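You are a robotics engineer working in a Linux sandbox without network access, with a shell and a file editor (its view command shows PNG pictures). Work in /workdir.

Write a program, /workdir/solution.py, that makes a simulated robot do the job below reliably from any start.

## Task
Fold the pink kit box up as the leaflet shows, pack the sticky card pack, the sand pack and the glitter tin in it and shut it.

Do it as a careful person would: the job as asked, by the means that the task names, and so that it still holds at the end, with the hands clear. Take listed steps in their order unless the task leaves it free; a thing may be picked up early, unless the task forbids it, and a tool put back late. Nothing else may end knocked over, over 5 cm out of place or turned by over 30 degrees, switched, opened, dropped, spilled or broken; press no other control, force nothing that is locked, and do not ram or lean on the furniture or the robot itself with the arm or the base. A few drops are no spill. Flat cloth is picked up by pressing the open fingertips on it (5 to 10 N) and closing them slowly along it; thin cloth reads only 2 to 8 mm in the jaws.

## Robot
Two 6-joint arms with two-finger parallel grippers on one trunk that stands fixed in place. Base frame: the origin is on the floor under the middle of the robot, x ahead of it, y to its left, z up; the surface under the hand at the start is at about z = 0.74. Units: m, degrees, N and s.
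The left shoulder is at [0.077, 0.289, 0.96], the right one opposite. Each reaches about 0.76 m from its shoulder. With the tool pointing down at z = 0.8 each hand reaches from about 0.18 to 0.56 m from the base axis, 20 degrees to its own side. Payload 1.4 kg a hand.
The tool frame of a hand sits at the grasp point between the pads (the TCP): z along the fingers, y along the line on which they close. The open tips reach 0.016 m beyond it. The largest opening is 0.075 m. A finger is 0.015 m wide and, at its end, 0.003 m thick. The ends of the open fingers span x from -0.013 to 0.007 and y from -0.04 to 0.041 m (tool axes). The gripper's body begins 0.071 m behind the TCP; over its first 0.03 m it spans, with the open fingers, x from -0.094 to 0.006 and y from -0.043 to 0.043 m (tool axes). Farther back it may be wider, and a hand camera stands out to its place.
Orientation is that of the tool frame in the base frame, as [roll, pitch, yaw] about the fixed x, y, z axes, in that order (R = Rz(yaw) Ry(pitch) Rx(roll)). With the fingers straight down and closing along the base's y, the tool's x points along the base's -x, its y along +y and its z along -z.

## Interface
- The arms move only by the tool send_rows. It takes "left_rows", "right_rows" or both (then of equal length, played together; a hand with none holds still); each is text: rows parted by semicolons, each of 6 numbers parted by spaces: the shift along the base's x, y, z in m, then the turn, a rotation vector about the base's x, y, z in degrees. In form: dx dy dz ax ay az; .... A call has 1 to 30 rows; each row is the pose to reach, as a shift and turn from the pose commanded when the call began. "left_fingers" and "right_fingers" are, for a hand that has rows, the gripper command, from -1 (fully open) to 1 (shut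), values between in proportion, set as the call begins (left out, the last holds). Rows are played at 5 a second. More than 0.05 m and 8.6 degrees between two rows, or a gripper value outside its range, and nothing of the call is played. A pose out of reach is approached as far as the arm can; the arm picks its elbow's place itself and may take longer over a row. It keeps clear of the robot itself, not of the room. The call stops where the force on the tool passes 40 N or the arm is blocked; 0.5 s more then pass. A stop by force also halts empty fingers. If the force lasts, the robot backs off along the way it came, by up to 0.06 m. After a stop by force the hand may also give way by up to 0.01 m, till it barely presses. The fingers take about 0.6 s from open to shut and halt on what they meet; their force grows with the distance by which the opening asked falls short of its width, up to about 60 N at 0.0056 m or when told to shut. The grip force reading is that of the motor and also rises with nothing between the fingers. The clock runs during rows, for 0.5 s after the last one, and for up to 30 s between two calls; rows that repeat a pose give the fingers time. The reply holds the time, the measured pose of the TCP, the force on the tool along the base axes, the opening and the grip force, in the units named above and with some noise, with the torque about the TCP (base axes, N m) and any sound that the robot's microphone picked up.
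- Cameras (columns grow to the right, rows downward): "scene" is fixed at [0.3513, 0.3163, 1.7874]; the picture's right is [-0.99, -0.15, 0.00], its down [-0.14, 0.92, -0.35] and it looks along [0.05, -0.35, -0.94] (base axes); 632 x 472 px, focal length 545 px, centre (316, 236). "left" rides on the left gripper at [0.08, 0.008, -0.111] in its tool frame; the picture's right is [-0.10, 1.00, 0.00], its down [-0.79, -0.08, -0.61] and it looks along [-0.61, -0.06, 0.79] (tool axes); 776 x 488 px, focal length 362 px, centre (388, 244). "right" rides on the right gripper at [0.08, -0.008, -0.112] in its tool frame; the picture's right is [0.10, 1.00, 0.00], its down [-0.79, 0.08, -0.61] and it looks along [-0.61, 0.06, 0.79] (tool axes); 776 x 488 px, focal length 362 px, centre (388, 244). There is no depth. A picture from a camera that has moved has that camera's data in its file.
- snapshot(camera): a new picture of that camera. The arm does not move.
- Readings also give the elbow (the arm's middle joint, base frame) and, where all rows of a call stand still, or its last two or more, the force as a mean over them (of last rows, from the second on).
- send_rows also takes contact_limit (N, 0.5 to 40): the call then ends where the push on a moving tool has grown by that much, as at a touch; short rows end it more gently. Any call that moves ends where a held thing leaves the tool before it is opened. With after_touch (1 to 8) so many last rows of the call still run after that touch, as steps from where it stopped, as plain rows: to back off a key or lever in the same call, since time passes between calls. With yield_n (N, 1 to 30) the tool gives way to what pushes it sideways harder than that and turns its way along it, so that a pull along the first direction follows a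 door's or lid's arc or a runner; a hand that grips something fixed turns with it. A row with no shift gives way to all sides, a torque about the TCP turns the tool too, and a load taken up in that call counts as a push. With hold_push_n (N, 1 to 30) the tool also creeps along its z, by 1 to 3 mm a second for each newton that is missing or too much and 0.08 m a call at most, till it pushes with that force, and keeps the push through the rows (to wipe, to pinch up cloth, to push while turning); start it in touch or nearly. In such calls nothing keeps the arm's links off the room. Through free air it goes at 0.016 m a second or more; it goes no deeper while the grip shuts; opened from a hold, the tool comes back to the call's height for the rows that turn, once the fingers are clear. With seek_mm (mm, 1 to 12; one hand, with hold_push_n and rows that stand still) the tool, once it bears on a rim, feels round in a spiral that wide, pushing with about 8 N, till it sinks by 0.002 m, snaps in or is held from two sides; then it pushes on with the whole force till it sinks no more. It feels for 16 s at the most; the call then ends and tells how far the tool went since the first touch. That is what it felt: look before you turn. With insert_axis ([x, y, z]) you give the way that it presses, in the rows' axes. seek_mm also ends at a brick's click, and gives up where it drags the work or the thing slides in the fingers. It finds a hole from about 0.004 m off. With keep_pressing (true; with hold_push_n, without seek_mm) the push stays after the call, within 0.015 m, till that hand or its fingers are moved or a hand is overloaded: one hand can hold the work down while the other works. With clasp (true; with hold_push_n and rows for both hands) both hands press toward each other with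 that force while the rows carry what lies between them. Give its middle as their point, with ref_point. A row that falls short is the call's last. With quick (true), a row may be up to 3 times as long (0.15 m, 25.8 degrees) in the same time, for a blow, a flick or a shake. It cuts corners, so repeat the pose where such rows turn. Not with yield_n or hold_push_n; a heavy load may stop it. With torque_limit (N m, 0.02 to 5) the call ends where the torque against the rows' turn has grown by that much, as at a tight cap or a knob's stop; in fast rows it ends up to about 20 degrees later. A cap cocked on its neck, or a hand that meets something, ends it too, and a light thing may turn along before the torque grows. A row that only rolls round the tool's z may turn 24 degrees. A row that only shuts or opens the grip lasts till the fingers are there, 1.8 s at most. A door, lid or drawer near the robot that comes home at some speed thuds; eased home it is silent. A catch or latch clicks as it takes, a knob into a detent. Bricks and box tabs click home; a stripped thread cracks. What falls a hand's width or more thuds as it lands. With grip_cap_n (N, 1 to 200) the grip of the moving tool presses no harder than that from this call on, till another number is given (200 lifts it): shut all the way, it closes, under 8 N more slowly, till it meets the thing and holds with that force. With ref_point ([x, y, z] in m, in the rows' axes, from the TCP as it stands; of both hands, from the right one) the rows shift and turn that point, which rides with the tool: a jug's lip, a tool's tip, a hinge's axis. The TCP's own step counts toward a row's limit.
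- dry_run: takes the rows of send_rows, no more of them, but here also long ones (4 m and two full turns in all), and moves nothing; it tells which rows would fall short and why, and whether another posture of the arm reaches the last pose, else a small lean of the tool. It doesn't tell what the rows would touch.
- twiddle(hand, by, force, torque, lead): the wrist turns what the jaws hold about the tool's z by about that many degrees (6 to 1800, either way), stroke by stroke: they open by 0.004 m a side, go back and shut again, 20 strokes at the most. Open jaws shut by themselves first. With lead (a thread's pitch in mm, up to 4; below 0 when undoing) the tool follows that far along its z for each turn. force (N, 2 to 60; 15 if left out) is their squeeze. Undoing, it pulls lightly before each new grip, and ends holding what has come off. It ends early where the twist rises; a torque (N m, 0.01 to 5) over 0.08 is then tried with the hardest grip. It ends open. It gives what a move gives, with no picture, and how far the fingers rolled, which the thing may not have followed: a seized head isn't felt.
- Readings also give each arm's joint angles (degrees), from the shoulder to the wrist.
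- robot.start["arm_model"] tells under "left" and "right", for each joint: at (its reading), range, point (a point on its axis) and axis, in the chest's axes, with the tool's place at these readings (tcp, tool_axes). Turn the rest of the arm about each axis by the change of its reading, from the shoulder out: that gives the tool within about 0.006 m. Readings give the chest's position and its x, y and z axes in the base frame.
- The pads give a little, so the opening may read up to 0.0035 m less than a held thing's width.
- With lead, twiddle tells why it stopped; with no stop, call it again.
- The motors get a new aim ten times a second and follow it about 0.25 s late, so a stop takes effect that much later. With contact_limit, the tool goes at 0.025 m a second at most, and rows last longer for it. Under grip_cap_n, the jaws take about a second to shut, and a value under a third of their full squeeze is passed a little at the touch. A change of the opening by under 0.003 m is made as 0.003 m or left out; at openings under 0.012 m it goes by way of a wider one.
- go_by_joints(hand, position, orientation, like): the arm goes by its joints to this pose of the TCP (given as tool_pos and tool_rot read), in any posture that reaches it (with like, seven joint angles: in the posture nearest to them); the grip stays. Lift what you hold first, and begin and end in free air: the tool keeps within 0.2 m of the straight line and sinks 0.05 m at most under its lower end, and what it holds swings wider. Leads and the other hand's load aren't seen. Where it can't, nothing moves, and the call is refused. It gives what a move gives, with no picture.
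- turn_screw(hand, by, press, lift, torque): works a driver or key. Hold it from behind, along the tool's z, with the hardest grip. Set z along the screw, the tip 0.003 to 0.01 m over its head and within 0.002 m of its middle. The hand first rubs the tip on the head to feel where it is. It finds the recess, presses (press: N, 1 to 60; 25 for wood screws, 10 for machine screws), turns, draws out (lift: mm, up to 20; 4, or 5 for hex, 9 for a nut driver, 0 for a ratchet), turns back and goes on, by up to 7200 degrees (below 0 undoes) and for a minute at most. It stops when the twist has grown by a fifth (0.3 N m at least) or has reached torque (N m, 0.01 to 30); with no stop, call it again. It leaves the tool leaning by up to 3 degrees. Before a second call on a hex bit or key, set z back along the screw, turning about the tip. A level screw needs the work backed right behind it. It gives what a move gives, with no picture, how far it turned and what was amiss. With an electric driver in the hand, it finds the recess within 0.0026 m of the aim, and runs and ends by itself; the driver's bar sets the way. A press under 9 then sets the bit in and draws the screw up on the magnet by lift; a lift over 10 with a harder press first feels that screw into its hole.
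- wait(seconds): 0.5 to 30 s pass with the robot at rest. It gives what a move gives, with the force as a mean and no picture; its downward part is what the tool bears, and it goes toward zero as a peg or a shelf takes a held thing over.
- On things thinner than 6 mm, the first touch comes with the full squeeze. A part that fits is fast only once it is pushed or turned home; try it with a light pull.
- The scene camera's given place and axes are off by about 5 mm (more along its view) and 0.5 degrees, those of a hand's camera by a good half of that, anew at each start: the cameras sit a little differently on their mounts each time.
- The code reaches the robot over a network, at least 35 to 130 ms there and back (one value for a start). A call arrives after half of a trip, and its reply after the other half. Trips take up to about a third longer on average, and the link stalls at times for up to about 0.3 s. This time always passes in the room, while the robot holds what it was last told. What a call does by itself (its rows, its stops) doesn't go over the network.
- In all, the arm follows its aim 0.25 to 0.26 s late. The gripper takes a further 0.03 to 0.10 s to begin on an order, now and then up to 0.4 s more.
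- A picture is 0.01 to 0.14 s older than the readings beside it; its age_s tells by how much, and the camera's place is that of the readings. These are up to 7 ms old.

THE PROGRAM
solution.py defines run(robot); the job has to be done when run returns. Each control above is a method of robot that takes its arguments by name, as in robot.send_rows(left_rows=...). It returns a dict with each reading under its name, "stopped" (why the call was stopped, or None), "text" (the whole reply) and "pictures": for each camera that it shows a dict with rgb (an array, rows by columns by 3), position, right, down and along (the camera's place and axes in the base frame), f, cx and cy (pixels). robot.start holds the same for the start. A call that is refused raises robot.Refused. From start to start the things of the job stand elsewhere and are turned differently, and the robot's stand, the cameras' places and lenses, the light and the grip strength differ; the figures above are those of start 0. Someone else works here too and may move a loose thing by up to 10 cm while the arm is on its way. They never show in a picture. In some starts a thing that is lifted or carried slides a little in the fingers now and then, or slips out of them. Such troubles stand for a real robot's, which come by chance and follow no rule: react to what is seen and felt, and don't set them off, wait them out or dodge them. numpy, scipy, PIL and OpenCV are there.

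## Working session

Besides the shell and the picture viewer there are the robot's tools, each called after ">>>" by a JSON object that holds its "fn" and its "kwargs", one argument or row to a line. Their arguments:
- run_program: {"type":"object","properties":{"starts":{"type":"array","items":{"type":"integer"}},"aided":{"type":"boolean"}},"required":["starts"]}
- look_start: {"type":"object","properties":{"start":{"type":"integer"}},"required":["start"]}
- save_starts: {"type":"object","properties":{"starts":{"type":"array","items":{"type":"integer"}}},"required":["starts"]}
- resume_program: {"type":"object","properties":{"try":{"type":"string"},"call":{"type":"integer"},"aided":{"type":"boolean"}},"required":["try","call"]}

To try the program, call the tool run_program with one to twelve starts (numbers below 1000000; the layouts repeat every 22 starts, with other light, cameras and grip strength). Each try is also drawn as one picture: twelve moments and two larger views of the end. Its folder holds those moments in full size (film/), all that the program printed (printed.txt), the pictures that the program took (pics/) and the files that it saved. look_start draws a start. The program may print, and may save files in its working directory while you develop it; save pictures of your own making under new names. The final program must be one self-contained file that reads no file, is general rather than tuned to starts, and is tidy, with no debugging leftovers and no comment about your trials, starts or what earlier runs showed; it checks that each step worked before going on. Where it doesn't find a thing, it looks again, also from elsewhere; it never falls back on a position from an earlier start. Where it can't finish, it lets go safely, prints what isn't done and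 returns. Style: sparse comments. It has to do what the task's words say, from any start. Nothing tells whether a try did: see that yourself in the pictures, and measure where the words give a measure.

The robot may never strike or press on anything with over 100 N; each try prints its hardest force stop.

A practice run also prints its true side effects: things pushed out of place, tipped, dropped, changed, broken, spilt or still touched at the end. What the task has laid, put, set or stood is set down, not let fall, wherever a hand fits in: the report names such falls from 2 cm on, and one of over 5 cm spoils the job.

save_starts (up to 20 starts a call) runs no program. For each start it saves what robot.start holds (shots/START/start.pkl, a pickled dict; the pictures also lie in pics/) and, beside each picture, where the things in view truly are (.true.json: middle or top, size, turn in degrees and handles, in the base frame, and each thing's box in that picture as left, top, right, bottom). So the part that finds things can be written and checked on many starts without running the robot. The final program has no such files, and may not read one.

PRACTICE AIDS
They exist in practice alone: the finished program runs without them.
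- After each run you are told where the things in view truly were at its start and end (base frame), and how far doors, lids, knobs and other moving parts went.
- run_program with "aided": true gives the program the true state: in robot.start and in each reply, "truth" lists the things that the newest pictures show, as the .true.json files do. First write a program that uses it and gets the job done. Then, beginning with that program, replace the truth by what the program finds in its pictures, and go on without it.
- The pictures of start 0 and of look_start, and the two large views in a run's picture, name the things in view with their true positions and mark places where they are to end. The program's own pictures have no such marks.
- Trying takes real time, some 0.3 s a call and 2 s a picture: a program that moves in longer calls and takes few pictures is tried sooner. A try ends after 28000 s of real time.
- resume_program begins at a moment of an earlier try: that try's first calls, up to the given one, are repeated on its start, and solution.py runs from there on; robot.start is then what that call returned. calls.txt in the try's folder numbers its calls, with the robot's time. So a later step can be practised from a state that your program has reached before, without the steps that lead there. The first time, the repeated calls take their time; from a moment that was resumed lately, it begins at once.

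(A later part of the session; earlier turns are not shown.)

```bash
cd /workdir && cat src/a_arm.py src/b_box.py
```

```text
"""Folds the kit box, packs it and shuts it."""
import re
from collections import namedtuple
from contextlib import suppress
from functools import cache
from heapq import heappop, heappush
from itertools import count, groupby, permutations, product, takewhile

import cv2
import numpy as np
from scipy.spatial.distance import cdist
from scipy.spatial.transform import Rotation

TABLE = 0.74
STAND, FAR = 0.172, 0.69
X, Y, UP = np.eye(3)
ZERO = np.zeros(3)
DOWN = np.diag([-1., 1, -1])
TIP = np.array([.0015, 0, .014])
SIDE = {'left': 1, 'right': -1}
LIMITS = np.array([[-148, 173], [-88, 118], [16, 175], [-88, 88], [2, 178], [-118, 118.]])
STIFFNESS = np.array([4.4, 7.1, 4.4, .39, .33, .18])
FRICTION = np.array([.08, .24, .14, .45, .55, .62])
FLEX = np.array([.01, .028, .01, .44, .43, .1])
FLANGE = np.array([[0, 0, 1.], [0, 1, 0], [-1, 0, 0]])
# An arm's errors: joint offsets, base shift, base tilt, link lengths, sag, camera shift, camera turn.
ERROR_MEAN = np.r_[0, .65, -.1, 0, 0, 0, 0, 0, -3.3, 0, -1, -1.7, -1.4, -.5, 0, .28, .05, .44, .43, 0, np.zeros(6)]
ERROR_SD = np.r_[1, .5, .5, 2, 2, 2.5, 10, 6, 3, .15, .2, .8, .8, .6, .01, .1, .1, .15, .15, .05, [1.9] * 3, [.25] * 3]


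class Failed(Exception):
    pass


class Slipped(Failed):
    pass


def sin(a):
    return np.sin(np.radians(a))


def cos(a):
    return np.cos(np.radians(a))


def atan2(y, x):
    return np.degrees(np.arctan2(y, x))


def wrap(a):
    return (a + 180) % 360 - 180


def norm(v):
    return np.sqrt(np.sum(np.square(v), -1))


def unit(v):
    return np.asarray(v, float) / (norm(v)[..., None] + 1e-12)


def dot(a, b):
    return np.sum(a * b, -1)


def turn(v):
    return cv2.Rodrigues(np.radians(np.asarray(v, float)))[0]


def turn_of(R):
    return np.degrees(Rotation.from_matrix(R).as_rotvec())


def rot_x(a):
    return turn([a, 0, 0])


def rot_y(a):
    return turn([0, a, 0])


def rot_z(a):
    return turn([0, 0, a])


def frame(z, x):
    """Tool axes with the fingers along z and the camera's side towards x."""
    z = unit(z)
    x = unit(x - np.dot(x, z) * z)
    return np.array([x, np.cross(z, x), z]).T


def pad(sign, gap):
    """The tip of one finger, in the tool's axes."""
    return TIP + Y * np.sign(sign) * gap / 2000


def arm_base(hand):
    return np.array([.06, .3 * SIDE[hand], .96])


def chain(hand, q, link=ZERO):
    """The joints' points and axes, and the tool's pose."""
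    s, base = SIDE[hand], arm_base(hand)
    R0 = rot_z(-s * q[0])
    shoulder = base + R0[:, 0] * .02
    R1 = R0 @ rot_y(q[1])
    elbow = shoulder + R1[:, 2] * (.264 + link[0])
    R2 = R1 @ rot_y(q[2] - 90)
    fore = elbow + R2 @ [.245 + link[1], 0, .06 + .24 * link[1]]
    R3 = R2 @ rot_y(q[3])
    wrist = fore + R3[:, 0] * (.074 + link[2])
    R4 = R3 @ rot_z(s * (q[4] - 90))
    R5 = R4 @ rot_x(-s * q[5])
    points = np.array([base, shoulder, elbow, fore, wrist, wrist])
    axes = np.array([-s * UP, R0[:, 1], R0[:, 1], R0[:, 1], s * R3[:, 2], -s * R4[:, 0]])
    return points, axes, wrist + R5 @ [.1663, 0, -.044], R5 @ FLANGE


def inverse(hand, p, R):
    s = SIDE[hand]
    w = p - .1663 * R[:, 2] - .044 * R[:, 0] - arm_base(hand)
    yaw = atan2(w[1], w[0])
    z = rot_z(-yaw) @ R[:, 2]
    pitch, swing = atan2(-z[2], z[0]), atan2(z[1], np.hypot(z[0], z[2]))
    M = (rot_z(yaw) @ rot_y(pitch) @ rot_z(swing)).T @ R @ FLANGE.T
    r, u = np.hypot(w[0], w[1]) - .02 - .074 * cos(pitch), w[2] + .074 * sin(pitch)
    upper, fore = .264, np.hypot(.245, .06)
    c = (r * r + u * u - upper ** 2 - fore ** 2) / (2 * upper * fore)
    if abs(c) > 1:
        return None
    bend = np.degrees(np.arccos(c))
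    shoulder = atan2(r, u) - atan2(fore * sin(bend), upper + fore * c)
    elbow = bend + atan2(.06, .245)
    return np.array([-s * yaw, shoulder, elbow, pitch - shoulder - elbow + 90, 90 + s * swing,
                     -s * atan2(M[2, 1], M[1, 1])])


def within_limits(q):
    return q is not None and np.all(q > LIMITS[:, 0]) and np.all(q < LIMITS[:, 1])


def levers(hand, q, point):
    """The joints' torques for each newton at a point of the tool."""
    points, axes, p, R = chain(hand, q)
    return np.cross(axes, p + R @ point - points)


def gravity(hand, q):
    P, A, p, R = chain(hand, q)
    masses = [(1.47, (P[1] + P[2]) / 2), (.98, (P[2] + P[3]) / 2),
              (.47, P[3] + (P[4] - P[3]) * .676 + SIDE[hand] * A[4] * .03),
              (.4, P[4] + R[:, 2] * .01), (.7, p - R @ [.035, 0, .09])]
    torque = np.zeros(6)
    for j, (mass, centre) in enumerate(masses, 2):
        d = centre - P[:j]
        torque[:j] -= 9.81 * mass * (A[:j, 0] * d[:, 1] - A[:j, 1] * d[:, 0])
    return torque / [1, 10, 5, 1, 1, 1]


def true_pose(hand, q, error):
    p, R = chain(hand, q + error[:6] + error[14:20] * gravity(hand, q), error[11:14] / 1000)[2:]
    tilt = turn([error[9], error[10], 0])
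    return arm_base(hand) + tilt @ (p - arm_base(hand)) + error[6:9] / 1000, tilt @ R


def camera_mount(hand, error):
    s = SIDE[hand]
    axes = frame([-.6088, -.0596 * s, .791], np.array([-.0974 * s, .9952, 0]))
    return np.array([.0803, .0078 * s, -.1119]) + error[20:23] / 1000, turn(error[23:26]) @ axes


def camera_pose(hand, q, error):
    (p, R), (at, axes) = true_pose(hand, q, error), camera_mount(hand, error)
    return p + R @ at, R @ axes


def hand_balls():
    """Balls that fill a hand: x, y, z, radius, and the finger that each moves with."""
    balls = []
    for z, r in ((12.5, 3.5), (6, 3.5), (-1, 4), (-9, 4.5), (-19, 6), (-32, 8), (-46, 11), (-60, 12)):
        edge = np.interp(z, [-71, -55, 9, 15], [-80, -60, -13, -5])
        for x in np.linspace(edge + r, 7 - r, 2 + int((7 - edge - 2 * r) / (1.7 * r))):
            balls += [(x, s * (r - 2 * (r < 5)), z, r, s) for s in (1, -1)]
    balls += [(x, y, -86, 18, 0) for x in np.linspace(-79, -9, 4) for y in np.linspace(-30, 30, 4)]
    balls += [(-44, 0, z, 35, 0) for z in (-115, -150, -190)]
    balls += [(20, 0, -128, 10, 0), (38, 0, -128, 10, 0), (56, 0, -126, 10, 0), (86, 0, -119, 28, 0)]
    return np.array(balls) / [1000, 1000, 1000, 1000, 1]


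HAND = hand_balls()
FINGERS = int(np.sum(HAND[:, 4] != 0))
RADII = np.r_[HAND[:, 3], [.036] * 3, [.046] * 12]


def body(hand, q, p, R, gap):
    """The middles of the balls that fill the hand and the arm."""
    joints, axes = chain(hand, q)[:2]
    t = np.linspace(0, 1, 6)[:, None]
    wrist = joints[4] + np.outer([0, 0, .74], joints[3] - joints[4]) + np.outer([0, .07, .03], axes[4] * SIDE[hand])
    return np.vstack([p + (HAND[:, :3] + np.outer(HAND[:, 4], Y) * gap / 2000) @ R.T, wrist,
                      joints[3] + (joints[2] - joints[3]) * t, joints[2] + (joints[1] - joints[2]) * t])


def apart(one, other):
    return np.min(cdist(one, other) - RADII[:, None] - RADII)


def between(shapes, others):
    return min(map(apart, shapes, others))


def room(points, far):
    """How far the hand and the forearm keep from the robot's stand, its trunk and the leaflet's end of the table."""
    x, y, z = points[:-6].T
    stand = np.maximum(x - STAND, z - .92)
    trunk = np.maximum(x - .14, abs(y) - .16)
    return np.min(np.min([stand, trunk, far - x + .6 * (z - TABLE)], 0) - RADII[:-6])


class Aim:
    """A pose for a point of the tool, and the force and torque that it is to exert there."""

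    def __init__(self, p, R, force=ZERO, point=TIP, torque=ZERO):
        self.p, self.R, self.point = np.array(p, float), R, np.array(point, float)
        self.force, self.torque = np.array(force, float), np.array(torque, float)

    def tcp(self):
        return self.p - self.R @ self.point

    def moved(self, shift=ZERO, force=ZERO):
        return Aim(self.p + shift, self.R, force, self.point)

    def lifted(self, mm):
        return self.moved(UP * mm / 1000)

    def back(self, mm):
        return self.moved(-self.R[:, 2] * mm / 1000)

    def pressing(self, newtons):
        return self.moved(force=-UP * newtons)

    def towards(self, end, rows):
        p, v = self.tcp() + self.R @ end.point, turn_of(end.R @ self.R.T)
        return [Aim(p + (end.p - p) * t, turn(v * t) @ self.R, self.force + (end.force - self.force) * t, end.point,
                    self.torque + (end.torque - self.torque) * t) for t in np.arange(1, rows + 1) / rows]


class Arm:
    """Works in true poses, and leads the soft joints by their friction and their load."""

    def __init__(self, link, hand):
        self.link, self.hand = link, hand
        self.error = ERROR_MEAN.copy()
        self.command, self.adrift = self.reading(), False
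        self.forget()

    def forget(self):
        self.wanted, self.lead = self.joints(), np.zeros(6)
        self.aim = Aim(*true_pose(self.hand, self.wanted, self.error), point=ZERO)

    def reading(self):
        last = self.link.last
        return (np.array(last[self.hand + '_tool_pos'], float),
                Rotation.from_euler('xyz', last[self.hand + '_tool_rot'], degrees=True).as_matrix())

    def joints(self):
        coarse = np.delete(self.link.last[self.hand + '_joint angles'], 2)
        fine = inverse(self.hand, *self.reading())
        return fine if fine is not None and abs(fine - coarse).max() < 1 else coarse

    def gap(self):
        return self.link.last[self.hand + '_finger_gap'] * 1000

    def force(self):
        """The force that the tool exerts, from how far the joints trail their command."""
        q, commanded = self.joints(), inverse(self.hand, *self.command)
        if commanded is None:
            return ZERO
        A = levers(self.hand, q, self.aim.point) / (STIFFNESS * FRICTION)[:, None]
        return np.linalg.lstsq(A, (commanded - q - self.lead) / FRICTION, rcond=None)[0]

    def flexed(self, touching=False):
        q = self.joints()
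        if touching or norm(self.aim.force) > 1:
            return q - FLEX * (levers(self.hand, q, self.aim.point) @ self.force())
        return q

    def where(self):
        p, R = true_pose(self.hand, self.flexed(True), self.error)
        return p + R @ self.aim.point

    def take_aim(self, aim):
        """Goes on from this aim, where the tool already is."""
        self.aim, self.wanted = aim, self.solve(aim)

    def body(self, q=None, gap=None):
        q = self.flexed() if q is None else q
        return body(self.hand, q, *true_pose(self.hand, q, self.error), self.gap() if gap is None else gap)

    def joints_for(self, aim, rounds=3):
        p, R = aim.tcp(), aim.R
        for _ in range(rounds):
            q = inverse(self.hand, p, R)
            if q is None:
                return None
            at, axes = true_pose(self.hand, q, self.error)
            p, R = p + aim.tcp() - at, aim.R @ axes.T @ R
        return inverse(self.hand, p, R)

    def solve(self, aim):
        q = self.joints_for(aim, 2)
        if not within_limits(q):
            self.forget()
            raise Failed('a pose is out of the %s hand\'s reach' % self.hand)
        return q

    def posed(self, aim, gap=30):
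        q = self.joints_for(aim, 1)
        return (None, None) if q is None else (q, body(self.hand, q, aim.tcp(), aim.R, gap))

    def ease(self, aims, gap=30, beside=None, least=-5):
        """How well the poses keep from the joints' limits, the room and the other arm; under 0 they fail."""
        worst = 99
        for aim in aims:
            q, points = self.posed(aim, gap)
            if q is None:
                return -99
            worst = min(worst, np.min(q - LIMITS[:, 0]) - 2, np.min(LIMITS[:, 1] - q) - 2, (q[2] - 14) ** 2 / 70 - 3,
                        500 * room(points, self.link.far), 1000 * np.min((points[:, 2] - RADII)[FINGERS:] - TABLE),
                        99 if beside is None else 500 * apart(points, beside) - 5)
            if worst < least:
                break
        return worst

    def led(self, q, aim):
        """The joint angles to command for the aim's force."""
        torque = levers(self.hand, q, aim.point) @ aim.force + chain(self.hand, q)[1] @ aim.torque
        return q + torque * (1 / STIFFNESS + FLEX)

    def loaded(self, q, aim):
        return chain(self.hand, self.led(q, aim) + self.lead)[2:]

    def shapes(self, aim, gap):
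        """The arm's balls as they truly stand, and as the robot reckons them when it keeps its arms apart."""
        q, points = self.posed(aim, gap)
        return points, body(self.hand, self.led(q, aim), *chain(self.hand, self.led(q, aim))[2:], gap)

    def rows_to(self, end, step):
        start = self.aim
        rows = max(norm(end.p - start.tcp() - start.R @ end.point) / step, norm(end.tcp() - start.tcp()) / .04,
                   norm(turn_of(end.R @ start.R.T)) / 6.5, abs(self.solve(end) - self.wanted).max() / 7,
                   norm(end.force - start.force) / 5)
        return max(1, int(np.ceil(rows - 1e-3)))

    def plan(self, end, rows):
        poses = []
        for self.aim in self.aim.towards(end, rows):
            q = self.solve(self.aim)
            self.lead = np.clip(self.lead + 2 * (q - self.wanted), -FRICTION, FRICTION)
            self.wanted = q
            poses.append(self.loaded(q, self.aim))
        return poses

    def move(self, *aims, step=.04, grip=None, **options):
        poses = [pose for aim in aims for pose in self.plan(aim, self.rows_to(aim, step))]
        self.link.play({self: poses}, {self: grip}, **options)

    def settle(self):
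        bias = np.zeros(6)
        for _ in range(2):
            miss = self.wanted - self.joints()
            if norm(np.radians(miss) @ levers(self.hand, self.wanted, self.aim.point)) < .0007:
                break
            off = abs(miss) > .3 * FRICTION
            same = off & (self.lead * miss > .9 * FRICTION * abs(miss))
            bias += np.clip(miss, -FRICTION, FRICTION) * same
            self.lead = np.where(off, FRICTION * np.sign(miss), self.lead)
            self.link.play({self: [self.loaded(self.wanted + bias, self.aim)]})

    def grip(self, gap, **options):
        self.link.play({self: [self.command] * 3}, {self: gap}, **options)

    def follow(self, route, aim, grip=None, **options):
        poses = []
        for q in route:
            start, self.wanted = self.wanted, q
            self.lead = np.clip(2 * (q - start), -FRICTION, FRICTION)
            reach = norm(chain(self.hand, q)[2] - chain(self.hand, start)[2])
            rows = int(max(abs(q - start).max() / 6.5, reach / .04)) + 1
            poses += poses[-1:] + [chain(self.hand, start + (q - start) * t + self.lead)[2:]
                                   for t in np.arange(1, rows + 1) / rows]
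        self.aim = aim
        self.link.play({self: poses}, {self: grip}, **options)


class Link:
    """Sends commanded poses to the robot as rows."""

    def __init__(self, robot):
        self.robot, self.last, self.sounds, self.far = robot, robot.start, '', FAR
        self.arms = [Arm(self, hand) for hand in SIDE]

    def wait(self, seconds):
        self.heard(self.robot.wait(seconds=seconds))

    def heard(self, reply):
        self.last = reply
        self.sounds += str(reply.get('heard') or '')

    def play(self, paths, grips=None, holding=False, **options):
        """Unless the hand is to be holding something, it goes on where a thing leaves the fingers."""
        paths = {arm: self.divided([arm.command] + path) for arm, path in paths.items()}
        while any(paths.values()):
            number = min(30, max(map(len, paths.values())))
            call, ends = dict(options), {}
            for arm, path in paths.items():
                part = (path + (path[-1:] or [arm.command]) * number)[:number]
                p0, R0 = arm.command
                call[arm.hand + '_rows'] = '; '.join(
                    '%.5f %.5f %.5f %.3f %.3f %.3f' % (*(p - p0), *turn_of(R @ R0.T)) for p, R in part)
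                if (grips or {}).get(arm) is not None:
                    call[arm.hand + '_fingers'] = float(np.clip(1 - grips[arm] / 37.5, -1, 1))
                ends[arm] = part[-1]
            reply = self.robot.send_rows(**call)
            for arm in ends:
                arm.command = ends[arm]
            self.heard(reply)
            stopped = self.last['stopped'] or ''
            if not stopped and 'short by' not in self.last['text']:
                paths = {arm: path[number:] for arm, path in paths.items()}
                continue
            # A stop makes the measured pose the commanded one, for both hands.
            row = re.search(r'row (\d+)', stopped)
            if 'left the tool' in stopped and row and not holding:
                paths = {arm: self.divided([arm.reading()] + (paths.get(arm, [])[int(row.group(1)):] or [arm.command]))
                         for arm in self.arms}
                for arm in self.arms:
                    arm.command = arm.reading()
                continue
            for arm in self.arms if stopped else paths:
                arm.command = arm.reading()
                arm.adrift = True
                if not stopped:
                    self.anchor(arm)
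                arm.forget()
            raise (Slipped if 'left the tool' in stopped else Failed)(stopped or 'the arm fell short of a pose')

    def anchor(self, arm):
        """Makes the commanded pose known again."""
        p, R = arm.reading()
        with suppress(self.robot.Refused):
            self.heard(self.robot.go_by_joints(
                hand=arm.hand, position=list(p + UP * .01), orientation=list(self.last[arm.hand + '_tool_rot']),
                like=list(self.last[arm.hand + '_joint angles'])))
            arm.command, arm.adrift = (p + UP * .01, R), False

    @staticmethod
    def divided(poses):
        out = []
        for (p0, R0), (p1, R1) in zip(poses, poses[1:]):
            v = turn_of(R1 @ R0.T)
            rows = int(max(norm(p1 - p0) / .048, norm(v) / 8.3)) + 1
            out += [(p0 + (p1 - p0) * k / rows, turn(v * k / rows) @ R0) for k in range(1, rows + 1)]
        return out

    def together(self, arms, stages, step=.04):
        """Moves the arms in step; each stage has an aim for each."""
        paths = {arm: [] for arm in arms}
        for aims in stages:
            rows = max(arm.rows_to(aim, step) for arm, aim in zip(arms, aims))
            for arm, aim in zip(arms, aims):
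                paths[arm] += arm.plan(aim, rows)
        self.play(paths)


# The blank, in mm: x across, y from the front wall to the lid, z from the middle of the card.
CARD = 2.4
BLANK_MIDDLE = np.array([0, 56., 0])
NAME, END = {-1: 'left ', 1: 'right '}, {-1: 'front ', 1: 'back '}


def mirrored(half):
    return half + [(-x, y) for x, y in half[::-1]]


def blank():
    """For each panel: its parent, a point on its crease, the way that it extends, and its outline."""
    panels = {
        'base': (None, (0, 0), (0, 1), mirrored([(76.5, -69), (76.5, 69)])),
        'front wall': ('base', (0, -69), (0, -1), mirrored([(77.5, -114), (77.5, -69)])),
        'wall top': ('front wall', (0, -114), (0, -1), mirrored([(73.5, -121), (73.5, -114)])),
        'inner wall': ('wall top', (0, -121), (0, -1),
                       mirrored([(22, -163.4), (25, -166.4), (57, -166.4), (60, -163.4), (70.6, -163.4), (73.5, -121)])),
        'back wall': ('base', (0, 69), (0, 1), mirrored([(76.5, 69), (76.5, 114)])),
        'lid': ('back wall', (0, 114), (0, 1), mirrored([(72.2, 114), (72.2, 242)])),
        'lid flap': ('lid', (0, 242), (0, 1), mirrored([(66.8, 242), (55.4, 277.8)]))}
    for s, name in NAME.items():
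        for panel, parent, crease, way, outline in (
                ('side', 'base', (76.5, 0), (1, 0), [(76.5, -66), (121.1, -66), (121.1, 66), (76.5, 66)]),
                ('front ear', name + 'side', (100, -66), (0, -1),
                 [(79.5, -66), (79.5, -124.1), (109.2, -124.1), (119.3, -103.8), (119.3, -66)]),
                ('back ear', name + 'side', (100, 66), (0, 1),
                 [(119.3, 66), (119.3, 97.8), (109.2, 117.6), (79.5, 117.6), (79.5, 66)]),
                ('lid wing', 'lid', (72.2, 178), (1, 0),
                 [(72.2, 119), (78, 120.6), (85.8, 125.3), (93.8, 134.1), (101.7, 146.2), (108.7, 160.3),
                  (108.7, 220.3), (72.2, 234.5)])):
            panels[name + panel] = (parent, (s * crease[0], crease[1]), (s * way[0], way[1]),
                                    [(s * x, y) for x, y in outline[::s]])
    return {name: (parent, np.r_[crease, 0.], np.r_[way, 0.], np.c_[outline, np.zeros(len(outline))])
            for name, (parent, crease, way, outline) in panels.items()}


PANELS = blank()
INDEX = {name: k for k, name in enumerate(PANELS)}
CREASES = list(PANELS)[1:]


def lineage(panel):
    return [] if panel is None else lineage(PANELS[panel][0]) + [panel]


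def bounds():
    """Each panel's convex hull, as lines."""
    lines = np.tile([0, 0, -1e3], (len(PANELS), 10, 1))
    for k, (_, _, _, outline) in enumerate(PANELS.values()):
        corners = cv2.convexHull(outline[:, :2].astype('f4'))[:, 0]
        out = unit((np.roll(corners, -1, 0) - corners)[:, ::-1] * [1, -1])
        lines[k, :len(out)] = np.c_[out, -dot(out, corners)]
    return lines


def rim_points():
    """Points along the panels' rims: the panel, the point, the way out, and whether the card is cut there."""
    rows = []
    for name, (_, _, _, outline) in PANELS.items():
        creases = [panel[1:3] for other, panel in PANELS.items() if panel[0] and name in (other, panel[0])]
        for a, b in zip(outline, np.roll(outline, -1, 0)):
            number = int((norm(b - a) - 2) / 5)
            for p in a + (b - a) * (np.arange(number)[:, None] + .5) / max(number, 1):
                cut = all(abs(dot(p - crease, way)) > .1 for crease, way in creases)
                rows.append((INDEX[name], p / 1000, np.cross(unit(b - a), UP), cut))
    return [np.array(column) for column in zip(*rows)]


BOUNDS = bounds()
RIM_PANEL, RIM_POINT, RIM_OUT, RIM_CUT = rim_points()
MOVES = np.array([[crease in lineage(panel) for crease in CREASES] for panel in PANELS])


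class Box:
    """The pose of the box and the angles of its creases."""

    def __init__(self, centre, R, angles=None):
        self.centre, self.R = np.array(centre, float), R
        self.angles = dict(dict.fromkeys(CREASES, 0.), **(angles or {}))

    @staticmethod
    def lying(x, y, yaw, angles=None):
        return Box([x, y, TABLE + CARD / 2000], rot_z(yaw), angles)

    def yaw(self):
        return atan2(self.R[1, 0], self.R[0, 0])

    def lie(self):
        return (*self.centre[:2], self.yaw())

    def level(self):
        return Box.lying(*self.lie(), self.angles)

    def bent(self, angles):
        return Box(self.centre, self.R, dict(self.angles, **angles))

    def tipped(self, panel, angle):
        """The box turned up about the crease of a panel that stays where it is."""
        crease, way = PANELS[panel][1:3]
        R = self.R @ turn(np.cross(UP, way) * angle)
        return Box(self.centre + (self.R - R) @ crease / 1000, R, self.angles).bent({panel: self.angles[panel] + angle})

    def folded(self, panel, p, R):
        crease, way = PANELS[panel][1:3]
        axes = R @ turn(np.array([way[1], -way[0], 0]) * self.angles[panel])
        return p + (R - axes) @ crease / 1000, axes

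    def place(self, panel):
        return (self.centre, self.R) if panel == 'base' else self.folded(panel, *self.place(PANELS[panel][0]))

    def places(self):
        places = {'base': (self.centre, self.R)}
        for panel in CREASES:
            places[panel] = self.folded(panel, *places[PANELS[panel][0]])
        return [np.array(column) for column in zip(*places.values())]

    def at(self, point, panel='base'):
        p, R = self.place(panel)
        return p + np.asarray(point, float) @ R.T / 1000

    def local(self, p):
        return (p - self.centre) @ self.R * 1000

    def outlines(self):
        return [p + panel[3] @ R.T / 1000 for p, R, panel in zip(*self.places(), PANELS.values())]

    def aim(self, point, axes, panel='base', force=ZERO, tip=TIP):
        return Aim(self.at(point, panel), self.place(panel)[1] @ axes, self.R @ np.array(force, float), tip)

    def distance(self, points):
        p, R = self.places()
        local = (points - p[:, None]) @ R * 1000
        beside = np.max(local[..., :2] @ BOUNDS[..., :2].transpose(0, 2, 1) + BOUNDS[:, None, :, 2], -1)
        return np.min(np.hypot(beside.clip(0), local[..., 2]), 0) / 1000

    def hit(self, origin, rays):
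        """How far along each ray it meets each panel."""
        p, R = self.places()
        start, way = (origin - p)[:, None] @ R, rays @ R
        t = -start[..., 2] / (way[..., 2] + 1e-12)
        at = (start + t[..., None] * way)[..., :2] * 1000
        inside = np.max(at @ BOUNDS[..., :2].transpose(0, 2, 1) + BOUNDS[:, None, :, 2], -1) < 0
        return np.where(inside & (t > 0), t, np.inf)
```

```bash
cd /workdir && cat src/d_poses.py src/f_bench.py
```

```text
def astride(box, panel, angle, camera, lean, along=0, out=22, force=ZERO):
    """The fingers on both faces of a panel; the camera is on that side along its crease, and leans to it."""
    _, crease, way, _ = PANELS[panel]
    line = abs(np.cross(UP, way))
    axes = frame(-way * cos(lean) - line * camera * sin(lean), line * camera)
    return box.bent({panel: angle}).aim(crease + way * out + line * along, axes, panel, force)


def over_side(s, camera, lean, tilt):
    """Tool axes that point down and, by the tilt, inwards over a side of the blank."""
    return frame(-(s * X * sin(tilt) + UP * cos(tilt)) * cos(lean) - Y * camera * sin(lean), Y * camera)


def on_edge(box, s, camera, lean, point, tilt=8, force=ZERO):
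    """The outer finger's lowest corner at a point."""
    axes = over_side(s, camera, lean, tilt)
    return box.aim(point, axes, force=force, tip=pad(axes[0, 1] * s, 75) + X * lean / 6000)


def swung(s, angle, radius):
    """A point of the blank when that side is lifted about the other side's crease."""
    return np.array([s * (radius * cos(angle) - 76.5), 0, radius * sin(angle)])


def levered(box, s, angle):
    """The blank while that side is lifted; the lid rides up on its lower wing."""
    return box.tipped(NAME[-s] + 'side', angle).bent({'back wall': angle / 3.6})


def lever_poses(box, s, camera, lean):
    side = NAME[s] + 'side'
    return [on_edge(box, s, camera, lean, swung(s, 0, 205)), on_edge(box, s, camera, lean, swung(s, 26, 197), 4, -8 * s * X),
            on_edge(box, s, camera, lean, swung(s, 1, 218), 40),
            astride(box.tipped(NAME[-s] + 'side', 33), side, 12, camera, lean), astride(box, side, 88, camera, lean)]


def leaning(hand, at, tilt, azimuth, roll):
    """Tool axes that lean from the vertical, with the azimuth and the roll reckoned from the way the arm points."""
    outwards = atan2(*(at - arm_base(hand))[1::-1])
    way = rot_z(outwards + azimuth) @ X
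    return frame(way * sin(tilt) - UP * cos(tilt), rot_z(outwards + roll) @ -X)


def watching(hand, target, distance, axes):
    """The pose that shows the target in the part of the hand's picture that the fingers leave free."""
    at, camera = camera_mount(hand, ERROR_MEAN)
    return Aim(target - axes @ (camera @ unit([0, -.3, 1]) * distance + at), axes, point=ZERO)


def from_front(tilt):
    return frame([0, sin(tilt), -cos(tilt)], X)


def from_behind(tilt, skew=0):
    return rot_z(-skew) @ frame([0, -sin(tilt), -cos(tilt)], X)


def on_ear(box, s, end, angle, off=5):
    """The shut fingers against the outer face of an ear."""
    ear = NAME[s] + END[end] + 'ear'
    at = box.bent({ear: angle}).at((s * 97.5, end * 106, -off), ear)
    return Aim(at, box.R @ frame([0, -end * sin(42), -cos(42)], end * Y))


def behind(box, angles, panel, y, axes, push, ahead=3):
    """The shut fingers against the outer face of a panel, with the box bent to these angles."""
    bent = box.bent(angles)
    return Aim(bent.at((0, y, -1.2), panel), box.R @ axes, bent.place(panel)[1][:, 2] * push,
               pad(axes[2, 1], 2 * ahead))


def behind_front(box, angle):
    return behind(box, {'front wall': angle, 'wall top': 0, 'inner wall': 0}, 'front wall', -147, from_front(57),
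                  min(4, angle / 6))


def behind_lid(box, wall, lid, reach, push=2):
    tilt = np.interp(wall + lid, [100, 165], [55, 25])
    return behind(box, {'back wall': wall, 'lid': lid}, 'lid', 114 + reach, from_behind(tilt, tilt * 25 / 55), push,
                  np.interp(wall + lid, [110, 150], [3, -1]))


def rolling(box, angle):
    """One finger rolls the inner wall over by this angle; the other comes to back the front wall. Also the gap."""
    top = min(.6 * angle, 88)
    bent = box.bent({'front wall': 90, 'wall top': top, 'inner wall': angle - top})
    at = box.local(bent.at((0, -148, -1.2), 'inner wall'))
    span = at[1] + 70.2 + np.interp(angle, [75, 110], [9, 0])
    tilt = np.clip(atan2(at[2] - 21, span), 0, 57)
    gap = span / cos(tilt)
    inner = 300 / (34 if angle < 130 else 27)
    outer = max(0, (300 - inner * (27 + 7 * cos(angle - top) + 45 * cos(angle))) / 21)
    axes = from_front(tilt)
    return box.aim(at, axes, force=[0, inner * cos(angle) + .7 * outer * (angle > 100), -inner * sin(angle)],
                   tip=pad(axes[1, 1] + axes[2, 1], gap + np.interp(angle, [20, 60], [6, 0]))), gap


def backing_front(box, off):
    """The lower finger of the open hand behind the front wall, and the upper one over the inner wall."""
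    return box.aim((0, -70.2 - off, 25 - off / 5), from_front(45), tip=pad(-from_front(45)[2, 1], 62))


def on_wing(box, s, angle):
    return astride(box, NAME[s] + 'lid wing', angle, 1, 68, 26, 24)


def on_flap(box, wall, angle):
    return astride(box.bent({'back wall': wall}), 'lid flap', angle, 1, 30, 0, 19)


def finger_end(y):
    return np.array([1, y, 16]) / 1000


def on_rim(box, up=0, y=-65, force=ZERO):
    return box.aim((0, y, 47 + up), from_front(45), force=force, tip=finger_end(-5))


def spanning(box, wall, lid, push=0):
    """The upper finger of the open hand pushes the lid, so that the lower one comes to lie behind the back wall."""
    angle = wall + lid
    at = box.bent({'back wall': wall, 'lid': lid}).at((0, 114 + np.interp(angle, [130, 155], [62, 61]), -1.2), 'lid')
    return box.aim(box.local(at), from_behind(min(187 - angle, 56), np.interp(angle, [100, 140], [20, 0])),
                   force=push * np.array([0, -sin(angle), cos(angle) - .25]), tip=finger_end(34.5))


def backing(box, y=64.2, force=ZERO):
    return box.aim((0, y, 34), from_behind(45), force=force, tip=finger_end(-33))


def tucking(box, wall, angle, beyond, off=0, push=0):
    """The lower finger stands beyond the flap's crease by so much, while the upper one lies on the lid."""
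    tilt = max(33, 281 - 1.6 * angle)
    aim = box.bent({'back wall': wall, 'lid': angle - wall}).aim(
        (0, 242 + beyond, 21.7 - off), frame([0, -sin(tilt), cos(tilt)], X), 'lid', tip=finger_end(21))
    return aim.moved(force=push * unit(box.at((0, 70, 40)) - aim.p) - 2 * UP * (push > 0))


def on_lid(box, up, finger=0):
    return box.aim((0, -40, 46.2 + up), from_front(0), tip=finger_end(-finger))


class Grip(namedtuple('Grip', 'arm s camera lean along', defaults=[0])):
    """A way for a hand to hold the box: by a side, or by the front wall where s is 0."""

    def pose(self, box, angle=88):
        if self.s:
            return astride(box, NAME[self.s] + 'side', angle, self.camera, self.lean, self.along, 23)
        return box.aim((self.along, -65.5, 24), frame([-self.camera * sin(self.lean), 0, -cos(self.lean)], X * self.camera))

    def approach(self, box):
        """The poses above the panel, before it and astride it."""
        aim = self.pose(box, np.clip(box.angles[NAME[self.s] + 'side'], 36, 88) if self.s else 88)
        return [aim.back(35).lifted(25), aim.back(35), aim]

    def scoop(self, box):
        """The same for a side that lies nearly flat, with the lower finger along the table."""
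        axes = self.pose(box, 36).R
        low = Aim(box.at((self.s * 103.5, self.along, 3)), axes, point=pad(-axes[2, 1], 26))
        before = low.moved(box.R[:, 0] * self.s * .028)
        return [before.lifted(60), before.lifted(4), low]


# The part of the table that the box may sweep, and the places for the work on it.
ZONE = np.array([[.15, -.36], [.61, .29]])
MIDDLE = (.415, -.015, 180)
WING_PLACE = {-1: (.48, -.01, 148), 1: (.49, .06, 172)}


def zoned(box, corners):
    """The box shifted by the least into the zone."""
    points = (box.centre + corners @ box.R.T)[:, :2]
    shift = (ZONE[0] - points.min(0)).clip(min=0) + (ZONE[1] - points.max(0)).clip(max=0)
    return Box(box.centre + np.r_[shift, 0], box.R, box.angles)


class Bench:
    """The arms at the table: their ways through free air, their looks and their touches."""

    def __init__(self, robot):
        self.link = Link(robot)
        self.arms = self.left, self.right = self.link.arms
        self.sight = Sight(self.link, self.arms)
        self.box, self.otherwise, self.fast, self.items, self.pressed = None, [], set(), {}, False
        self.random = np.random.default_rng(0)

    def other(self, arm):
        return self.left if arm is self.right else self.right

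    def resting(self, arm):
        axes = frame([.13, -.4 * SIDE[arm.hand], -.9], np.array([-.3, SIDE[arm.hand], 0]))
        return Aim([.33, .3 * SIDE[arm.hand], .95], axes, point=ZERO)

    def aside(self, arm):
        return Aim([.25, .52 * SIDE[arm.hand], .97], DOWN, point=ZERO)

    def way(self, arm, aim, gap):
        """Joint angles that lead to the aim clear of everything."""
        beside, ends = self.other(arm).body(), [arm.wanted, arm.solve(aim)]

        def clearances(q):
            points = arm.body(q, gap)
            box = np.min(self.box.distance(points) - RADII) if self.box else 1
            return points, np.array([room(points, self.link.far) + .01, np.min(points[:, 2] - RADII) - TABLE - .015,
                                     apart(points, beside) - .015, box])
        tight = [clearances(q) for q in ends]

        @cache
        def clear(a, b):
            number = int(abs(nodes[b] - nodes[a]).max() / 2) + 2
            for t in self.random.permutation(number + 1) / number:
                points, gaps = clearances(nodes[a] + (nodes[b] - nodes[a]) * t)
                need = np.min([least - .002 + .12 * norm(points - at)[:FINGERS].min() for at, least in tight], 0)
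                if np.any(gaps < need.clip(max=.014)):
                    return False
            return True
        vias = [self.resting(arm), self.aside(arm)]
        for end in (arm.aim, aim):
            vias += [end.lifted(40), end.lifted(90), end.back(45), end.back(45).lifted(60)]
            vias += [Aim(np.r_[end.p[:2] * part + arm_base(arm.hand)[:2] * (1 - part), z],
                         leaning(arm.hand, end.p, 25, 0, 0)) for part, z in product((.75, 1), (.9, 1))]
        nodes = ends + [q for q in map(arm.joints_for, vias) if within_limits(q)]
        others = range(2, len(nodes))
        routes = [(0, *middle, 1) for number in range(4) for middle in permutations(others, number)]
        lengths = cdist(nodes, nodes) + 15
        for route in sorted(routes, key=lambda route: lengths[route[:-1], route[1:]].sum()):
            if all(map(clear, route, route[1:])):
                return [nodes[k] for k in route[1:]]
        raise Failed('the %s hand has no free way' % arm.hand)

    def go(self, arm, aim, grip=None):
        arm.follow(self.way(arm, aim, max(arm.gap(), grip or 0)), aim, grip, grip_cap_n=200)

    def rest(self, *arms):
        for arm in arms:
            if norm(arm.aim.tcp() - self.resting(arm).p) > .03:
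                self.go(arm, self.resting(arm))
            if arm.adrift:
                self.link.anchor(arm)
                arm.forget()

    def expect(self, angles, *otherwise):
        """Notes how creases should stand now, and how else they may."""
        self.otherwise += [*otherwise, {crease: self.box.angles[crease] for crease in angles}]
        self.box = self.box.bent(angles)

    def look(self, *arms, moved=4):
        """Finds the box again in these hands' pictures, of which the first counts most; None is the scene camera."""
        views = [self.sight.view(arm) for arm in arms]
        box = self.sight.find(self.box, views, self.otherwise, self.fast, moved)
        if box is None and None not in arms:
            box = self.sight.find(self.box, views + [self.sight.view()], self.otherwise, self.fast, 10)
        if box is None:
            raise Failed('the box isn\'t seen')
        self.box = box

    def inspect(self):
        self.rest(*self.arms)
        self.look(None, *self.arms, moved=8)
        self.otherwise.clear()

    def reach(self, arm, pose, grip=None):
        """Goes to a pose near the box and looks from there; follows the box if it has been moved."""
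        helping = [self.other(arm)] * self.near_box(self.other(arm))
        for _ in range(3):
            self.go(arm, pose(), grip)
            self.look(arm, *helping)
            if norm(pose().p - arm.aim.p) < .02:
                return
        raise Failed('the box doesn\'t stay in its place')

    def land(self, arm, aim):
        """Lowers the fingers till they bear on what lies about at the aim; gives the aim at that height."""
        arm.move(aim.lifted(6))
        arm.settle()
        arm.move(aim.lifted(-3.5), step=.003)
        for _ in range(5):
            height = arm.where()[2]
            if height - arm.aim.p[2] > .0016:
                return aim.lifted((height - aim.p[2]) * 1000 + .3)
            arm.move(arm.aim.lifted(-2))
        raise Failed('there is nothing under the fingers')

    def pinch(self, arm, least=1, most=5):
        arm.grip(0)
        if not least < arm.gap() < most:
            raise Failed('the %s hand missed its grip' % arm.hand)

    def release(self, arm, gap=26, back=55):
        arm.move(arm.aim.moved())
        arm.grip(gap, grip_cap_n=200)
        arm.move(arm.aim.back(back))

    def near_box(self, arm):
        return bool(self.box and np.min(self.box.distance(arm.body()) - RADII) < .02)

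    def let_go(self):
        """Takes both hands off whatever they touch."""
        for arm in self.arms:
            with suppress(Failed):
                arm.forget()
                if self.near_box(arm) or arm.aim.p[2] < TABLE + .06:
                    arm.move(arm.aim)
                    arm.grip(min(75, arm.gap() + 22), grip_cap_n=200)
                    arm.move(max([arm.aim.back(50), arm.aim.back(30).lifted(35), arm.aim.lifted(50)],
                                 key=lambda aim: arm.ease([aim]) > -3))
        for arm in self.arms:
            with suppress(Failed):
                self.rest(arm)

    def find_blank(self):
        middle = Box.lying(.42, -.03, 0)
        for arm in (None, *self.arms):
            if arm:
                self.go(arm, self.resting(arm))
            view = self.sight.view(arm)
            box = search_box(view, middle, .24, range(0, 360, 5))
            box = fit_box(box, [view], np.r_[8, 8, FIXED[2:5], 4, FIXED[6:]], [np.repeat([5, 1.5 if arm else .3], 3)])[0]
            if share(box, [view]) > .5:
                self.box = box.level()
                self.sight.place_blank(self.box)
                self.sight.learn(view)
                return view
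        raise Failed('the blank isn\'t seen')

    def viewpoints(self, arm, number):
        """Poses that show the blank, with joint angles as unlike as can be."""
        options, beside = [], self.other(arm).body()
        for x, y, distance, tilt, azimuth, roll in self.random.uniform(
                [-50, -80, .2, 0, -100, -100], [50, 170, .36, 55, 100, 100], (500, 6)):
            target = self.box.at((x, y, 0))
            aim = watching(arm.hand, target, distance, leaning(arm.hand, target, tilt, azimuth, roll))
            q, points = arm.posed(aim, 75)
            if (arm.ease([aim], 75, beside) > 8 and np.min(points[:, 2] - RADII) > TABLE + .055
                    and points[len(HAND) - 1, 2] > TABLE + .62 * distance):
                options.append((q, aim))
        chosen = [max(options, key=lambda option: option[1].p[2] - .2 * option[1].R[2, 2])]
        while len(chosen) < number:
            chosen.append(max(options, key=lambda option: min(norm((option[0] - q) * [2, 2, 2, 1, 1, .6]) for q, _ in chosen)))
        return [aim for _, aim in chosen]

    def survey(self):
        for arm in self.arms:
            self.go(arm, self.aside(arm), 75)
        for arm in self.arms:
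            self.sight.view(arm)
        self.find_blank()
        for arm in self.arms:
            views, learned = [], 0
            for aim in self.viewpoints(arm, 11):
                with suppress(Failed):
                    self.go(arm, aim)
                    arm.settle()
                    views.append(self.sight.view(arm))
                    if self.sight.learn(views[-1]):
                        learned += 1
                    else:
                        self.go(arm, self.aside(arm))
                        self.find_blank()
                if learned == 7:
                    break
            if learned < 4:
                raise Failed('the %s hand\'s camera doesn\'t show the blank' % arm.hand)
            self.sight.learn_mount(arm, views)
            self.box = self.sight.blank(self.sight.state)
            self.go(arm, self.aside(arm))
```

```bash
cd /workdir && sed -n 1,275p src/g_fold.py
```

```text
# How the front wall may stand after a try: locked, sprung back from that, or only raised.
FRONT_WALLS = [dict(zip(('front wall', 'wall top', 'inner wall'), angles))
               for angles in ((89, 80, 99), (52, 52, 60), (52, 50, 44), (52, 40, 10), (58, 4, 4))]
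LOCKED = {**FRONT_WALLS[0], **{name + panel: 89 for name in NAME.values() for panel in ('side', 'front ear')}}
LEANS = [(0, 0), *product((18, 36), (0, -45, 45, -90, 90))]


def best(options):
    return max(options, key=lambda option: option[0], default=(-np.inf, None))


def ranked(options):
    return sorted(options, key=lambda option: -option[0])


def offset(place, goal):
    """How far a place is from another; up to 1 it is there."""
    return max(np.hypot(place[0] - goal[0], place[1] - goal[1]) / .018, abs(wrap(place[2] - goal[2])) / 5)


@cache
def strain(grip, place, act, angle=84):
    """What an act of a grip costs with the box at a place; more the nearer the arm is to its limits."""
    box = Box.lying(*place, {name + 'side': max(angle, 48) for name in NAME.values()})
    poses = {'take': lambda: grip.approach(box) + [grip.pose(box)] + grip.scoop(box) * (angle <= 30),
             'carry': lambda: [grip.pose(box).lifted(10)],
             'release': lambda: [grip.pose(box).back(55)],
             'fold': lambda: [grip.pose(box, 153), grip.pose(box, 120)]}[act]()
    ease = grip.arm.ease(poses, 30 if act in ('take', 'release') else 5, least=0) - (2 if act == 'fold' else 0)
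    return np.inf if ease <= 0 else max(0, 10 - ease) ** 2 / 10 + 3 * max(0, 4 - ease) ** 2


class Carrier(Bench):
    """Takes the box by a wall and turns it to where the hands can work on it."""

    def angle(self, crease):
        return self.box.angles[crease]

    def corners(self):
        return self.box.local(np.vstack(self.box.outlines())) / 1000

    def open_sides(self):
        return tuple(s for s in NAME if self.angle(NAME[s] + 'side') < 68)

    def grips(self):
        if self.angle('inner wall') > 60:
            return [Grip(arm, 0, camera, lean) for arm, camera, lean in product(self.arms, (1, -1), (8, 24))]
        return [Grip(arm, s, camera, lean) for arm, s, camera, lean in product(self.arms, NAME, (1, -1), (0, 10, 27, 39))
                if lean < 30 or s not in self.open_sides()]

    @staticmethod
    def dragging(arm, points, rolls=(0,)):
        """The easiest axes for a fingertip that goes along these points, and their ease."""
        path = [points[0] + UP * .06, *points, points[-1] + UP * .06]
        leans = [(tilt + abs(roll) / 9, leaning(arm.hand, points[len(points) // 2], tilt, azimuth, roll))
                 for (tilt, azimuth), roll in product([*LEANS, (50, 0), (18, 180), (36, 180)], rolls)]
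        return best((min(arm.ease([Aim(at, axes) for at in path], 0, least=0), 12) - tilt / 12, axes) for tilt, axes in leans)

    def drag_plan(self, gain, spins):
        """The way that the box slides, and the fingertips that press on it: each with its arm, its spot and its axes."""
        middle, yaw, found = self.box.at(BLANK_MIDDLE), self.box.yaw(), (-np.inf, None)
        spots = sorted([(0, -30, 1.2), (0, 170, 1.2)], key=lambda spot: -self.box.at(spot)[1])
        for spin, x, y in product(spins, (.4, .43, .46), (-.08, -.02, .03)):
            shift = np.array([x, y, middle[2]]) - middle
            boxes = [Box(middle + shift * t - rot_z(yaw + spin * t) @ BLANK_MIDDLE / 1000, rot_z(yaw + spin * t), self.box.angles)
                     for t in np.linspace(0, 1, 11)]
            cost, worth = abs(spin) / 30 + 10 * norm(shift), cache(lambda: gain(boxes[7]))
            for team in [list(zip(self.arms, spots))] if spin else [[(arm, (0, 0, 1.2))] for arm in self.arms] * bool(norm(shift) > .04):
                eases, leans = zip(*[self.dragging(arm, [box.at(spot) for box in boxes[::2]]) for arm, spot in team])
                ease, fingers = min(eases), [(*member, axes) for member, axes in zip(team, leans)]
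                if ease > 0 and spin:
                    ease = min(ease, *(500 * between(*[arm.shapes(Aim(box.at(spot), axes), 0) for arm, spot, axes in fingers]) - 12
                                       for box in boxes[::2]))
                if ease > max(0, found[0] + cost):
                    found = best([found, (min(ease, worth()) - cost, (boxes, fingers))])
        if found[1] is None:
            raise Failed('the hands can\'t slide the box')
        return found[1]

    def drag(self, gain, spins=(0,)):
        """Slides the box under one fingertip, or turns it under two, to where the gain is greatest."""
        boxes, fingers = self.drag_plan(gain, spins)
        paths = {}
        for arm, spot, axes in fingers:
            self.reach(arm, lambda: Aim(self.box.at(spot), axes).lifted(60), 0)
            start = self.land(arm, Aim(self.box.at(spot), axes))
            arm.move(start.pressing(9))
            shifts = np.array([box.at(spot) - boxes[0].at(spot) for box in boxes])
            pulls = 5.4 * unit(np.gradient(shifts, axis=0)) - 9 * UP
            paths[arm] = [start.moved(shift, pull) for shift, pull in zip(shifts, pulls)] + [start.moved(shifts[-1])]
        self.link.together(paths, zip(*paths.values()), .012)
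        self.box = boxes[7]
        self.link.together(paths, [[arm.aim.lifted(60) for arm in paths]])

    def neighbours(self, goal):
        """Places for the box, each with those that it can go on to; from outside the zone it first goes straight in."""
        corners, start = self.corners(), self.box.lie()
        grid = product(np.arange(.34, .54, .03), np.arange(-.13, .13, .04), range(-180, 180, 15))
        places = {tuple(np.round(zoned(Box.lying(*place), corners).lie(), 2)) for place in grid}
        way = np.array(zoned(self.box, corners).lie()) - start
        entry = [tuple(start + way * t) for t in np.linspace(0, 1, int(norm(way[:2]) / .04 + 1.8))]
        places = np.array([*places, goal, entry[-1]])
        steps = np.hypot(cdist(places[:, :2], places[:, :2]) / .04, wrap(places[:, None, 2] - places[:, 2]) / 15)
        near = {tuple(place): [(tuple(places[k]), row[k]) for k in np.nonzero(row < 1.5)[0]] for place, row in zip(places, steps)}
        return {**near, **{place: [(then, 1)] for place, then in zip(entry, entry[1:])}}

    def strokes(self, goal, held, last):
        """The states by which the box gets to the goal with its sides folded: place, grip and open sides."""
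        near, grips, order = self.neighbours(goal), self.grips() + [last] * bool(last), count()
        low = {s: 12 if self.angle(NAME[s] + 'side') <= 30 else 45 for s in NAME}
        queue, seen = [(0, 0, 0, [(self.box.lie(), held, self.open_sides())])], set()
        while queue:
            _, _, cost, path = heappop(queue)
            place, grip, flat = state = path[-1]
            if state in seen:
                continue
            seen.add(state)
            if not flat and grip == last and (place == goal or len(path) < 3 and offset(place, goal) < .4):
                return path
            if grip is None:
                moves = [((place, each, flat), 30 + strain(each, place, 'take', low[each.s] if each.s in flat else 84))
                         for each in grips]
            else:
                moves = [((other, grip, flat), step * (1 + strain(grip, other, 'carry') / 3)) for other, step in near[place] if step]
                moves.append(((place, None, flat), strain(grip, place, 'release')))
                if grip.s in flat:
                    moves.append(((place, grip, tuple(s for s in flat if s != grip.s)), strain(grip, place, 'fold')))
            for state, step in moves:
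                if step < np.inf and state not in seen:
                    ahead = abs(wrap(state[0][2] - goal[2])) / 15 + 30 * sum(s != (state[1] or [0, 0])[1] for s in state[2])
                    heappush(queue, (cost + step + ahead, next(order), cost + step, path + [state]))
        return None

    def carry(self, grip, places):
        arm, route = grip.arm, [Box.lying(*place, self.box.angles) for place in places]
        if len(route) > 1:
            lift = 6 if self.angle('back wall') > 20 else 14
            self.box = route[len(route) // 2]
            arm.move(arm.aim.lifted(lift), *[grip.pose(box).lifted(lift) for box in route], step=.025, holding=True)
            self.box = route[-1]
            arm.settle()
            arm.move(grip.pose(self.box))

    def scoop(self, grip):
        """Bends up a side that lies too low for a deep grip."""
        arm = grip.arm
        self.reach(arm, lambda: grip.scoop(self.box)[0], 26)
        _, before, under = grip.scoop(self.box)
        arm.move(before)
        arm.settle()
        arm.move(under, step=.015)
        arm.move(grip.pose(self.box, 36), grip=0, step=.005)
        self.pinch(arm)
        self.expect({NAME[grip.s] + 'side': 48})
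        arm.move(*[grip.pose(self.box, angle).lifted(9) for angle in (50, 75, 100, 75)], grip.pose(self.box, 48).lifted(3), step=.01)
        self.release(arm, 30, 40)

    def take(self, grip, press=0):
        arm = grip.arm
        if grip.s and self.angle(NAME[grip.s] + 'side') <= 30:
            self.scoop(grip)
        self.reach(arm, lambda: grip.approach(self.box)[0], 30)
        _, before, around = grip.approach(self.box)
        arm.move(before)
        arm.move(around, step=.015)
        arm.settle()
        self.pinch(arm, *((1, 5) if grip.s else (5, 12)))
        arm.move(grip.pose(self.box).pressing(press), step=.01)

    def overfold(self, grip):
        grip.arm.move(*[grip.pose(self.box, angle).pressing(3) for angle in np.linspace(88, 151, 8)])
        self.link.wait(3)
        grip.arm.move(*[grip.pose(self.box, angle) for angle in np.linspace(151, 88, 5)])
        self.expect({NAME[grip.s] + 'side': 84, **{NAME[grip.s] + end + 'ear': -9 for end in END.values()}})

    def stroke(self, goal, last=None):
        """Does what one grip can do towards the goal; tells whether it still holds the box, as the last grip does."""
        path = self.strokes(goal, None, last)
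        if path is None:
            return self.drag(lambda box: -100 * norm(box.centre[:2] - goal[:2]))
        grip = path[1][1]
        self.take(grip)
        path = self.strokes(goal, grip, last) or path[1:]
        held = list(takewhile(lambda state: state[1], path))
        for k, (_, states) in enumerate(groupby(held, lambda state: state[2])):
            if k:
                self.overfold(grip)
            self.carry(grip, [state[0] for state in states])
        if len(held) < len(path):
            self.release(grip.arm)
        return len(held) == len(path)

    def bring(self, goal, last=None, slack=1):
        for _ in range(6):
            if not last and offset(self.box.lie(), goal) <= slack or self.stroke(goal, last):
                return
            self.inspect()
        raise Failed('the box doesn\'t get to its place')

    def hold_at(self, goal, lean, along=0):
        """The left hand takes the front wall and holds the box down at this place."""
        self.bring(goal, Grip(self.left, 0, 1, lean, along))
        self.left.move(self.left.aim.pressing(6))


class Folder(Carrier):
    """The folds, in the leaflet's order. Card springs back, so each is bent well past its angle."""

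    def lever_plan(self, box):
        """The easiest way for one hand to lift a side's edge while the other holds the opposite side down."""
        options, found = [], (0, None)
        for s in NAME:
            x, _, z = np.vstack(levered(box, s, 36).outlines()).T
            if np.any((x < STAND + .005) & (z > TABLE + .025)):
                continue
            for arm, camera, lean in product(self.arms, (1, -1), (0, 12, -12, 25)):
                poses = lever_poses(box, s, camera, lean)
                cost = abs(lean) / 6 + 100 * max(0, .3 - poses[0].p[0]) + self.random.uniform(0, .5)
                options.append((min(arm.ease(poses, 75, least=0), 14) - cost, Grip(arm, s, camera, lean), poses))
        for ease, grip, poses in ranked(options)[:5]:
            if ease <= found[0]:
                break
            holder, shapes = self.other(grip.arm), [grip.arm.shapes(pose, 75) for pose in poses[:4]]
            for y, (tilt, azimuth), roll in product((0, -30, 30), LEANS, (0, -60, 60)):
                at = box.at((-93 * grip.s, y, 1.2))
                aim = Aim(at, leaning(holder.hand, at, tilt, azimuth, roll), -18 * UP)
                value = min(holder.ease([aim, aim.lifted(50)], 0, least=0), ease) - abs(y) / 10
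                if value > found[0]:
                    holding = holder.shapes(aim, 0)
                    above = holding[0][:, 2] > TABLE + .03
                    value = min(value, *(500 * between(holding, each) - 8 for each in shapes), *(
                        800 * np.min((levered(box, grip.s, angle).distance(holding[0]) - RADII)[above]) - 2 for angle in (24, 36)))
                    found = best([found, (value, (grip, box.local(at), box.R.T @ aim.R))])
        return found

    def lever(self, grip, hold_at, hold_axes):
        """Lifts a side's edge with a fingertip, bends the opposite crease by it, and grips the raised side."""
        arm, holder, s = grip.arm, self.other(grip.arm), grip.s

        def edge(point, tilt=8, force=ZERO):
            return on_edge(self.box, s, grip.camera, grip.lean, point, tilt, force)
        self.reach(holder, lambda: self.box.aim(hold_at, hold_axes).lifted(50), 0)
        held = self.land(holder, self.box.aim(hold_at, hold_axes)).pressing(18)
        holder.move(held)
        self.reach(arm, lambda: edge((128 * s, 0, 60)), 75)
        landed = self.land(arm, edge((128 * s, 0, -1.2)))
        inwards = -s * self.box.R[:, 0]
        arm.move(*[landed.moved(inwards * .007, inwards * push - 2.5 * UP) for push in (2, 4, 6, 8, 8)], step=.003)
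        touch = np.array([self.box.local(arm.where())[0], 0, self.box.local(landed.p)[2]])
        arm.take_aim(edge(touch, force=-8 * s * X - 2.5 * UP))

        def lifting(angle, push=8):
            along, across = np.array([s * cos(angle), 0, sin(angle)]), np.array([-s * sin(angle), 0, cos(angle)])
            aim = edge(touch + (along - s * X) * 197.5, np.interp(angle, [12, 26], [8, 4]), across * min(1, angle / 20) - along * push)
            return aim, held.moved(force=held.force - .4 * aim.force * [1, 1, 0])
        self.link.together((arm, holder), [lifting(0)])
        self.link.together((arm, holder), map(lifting, np.r_[.6, 1.2, 2, 3.2, 4.6, np.linspace(7, 26, 9)]))
        self.link.wait(2)
        slid = norm(arm.where() - arm.aim.p) > .01
        self.link.together((arm, holder), [lifting(12), lifting(10, 0), (edge(touch + (20 * s, 0, 35)), held)], step=.015)
        if slid:
            raise Failed('the fingertip slid off the blank\'s edge')
        arm.move(*[edge(swung(s, angle, radius), 40, UP * angle / 8)
                   for angle, radius in ((8, 222), (1, 215), (1, 182), (10, 178), (20, 178), (31, 178))], step=.02)
        flat, opposite = self.box, NAME[-s] + 'side'
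        arm.move(grip.pose(flat.tipped(opposite, 34), 12).pressing(-4), step=.012, grip=0)
        self.link.wait(1.5)
        self.pinch(arm)
        self.box = flat.tipped(opposite, 34)
        holder.move(held.moved(), held.back(60))
        self.rest(holder)
        self.box = flat
        self.expect({opposite: 14, NAME[s] + 'side': 45})
```

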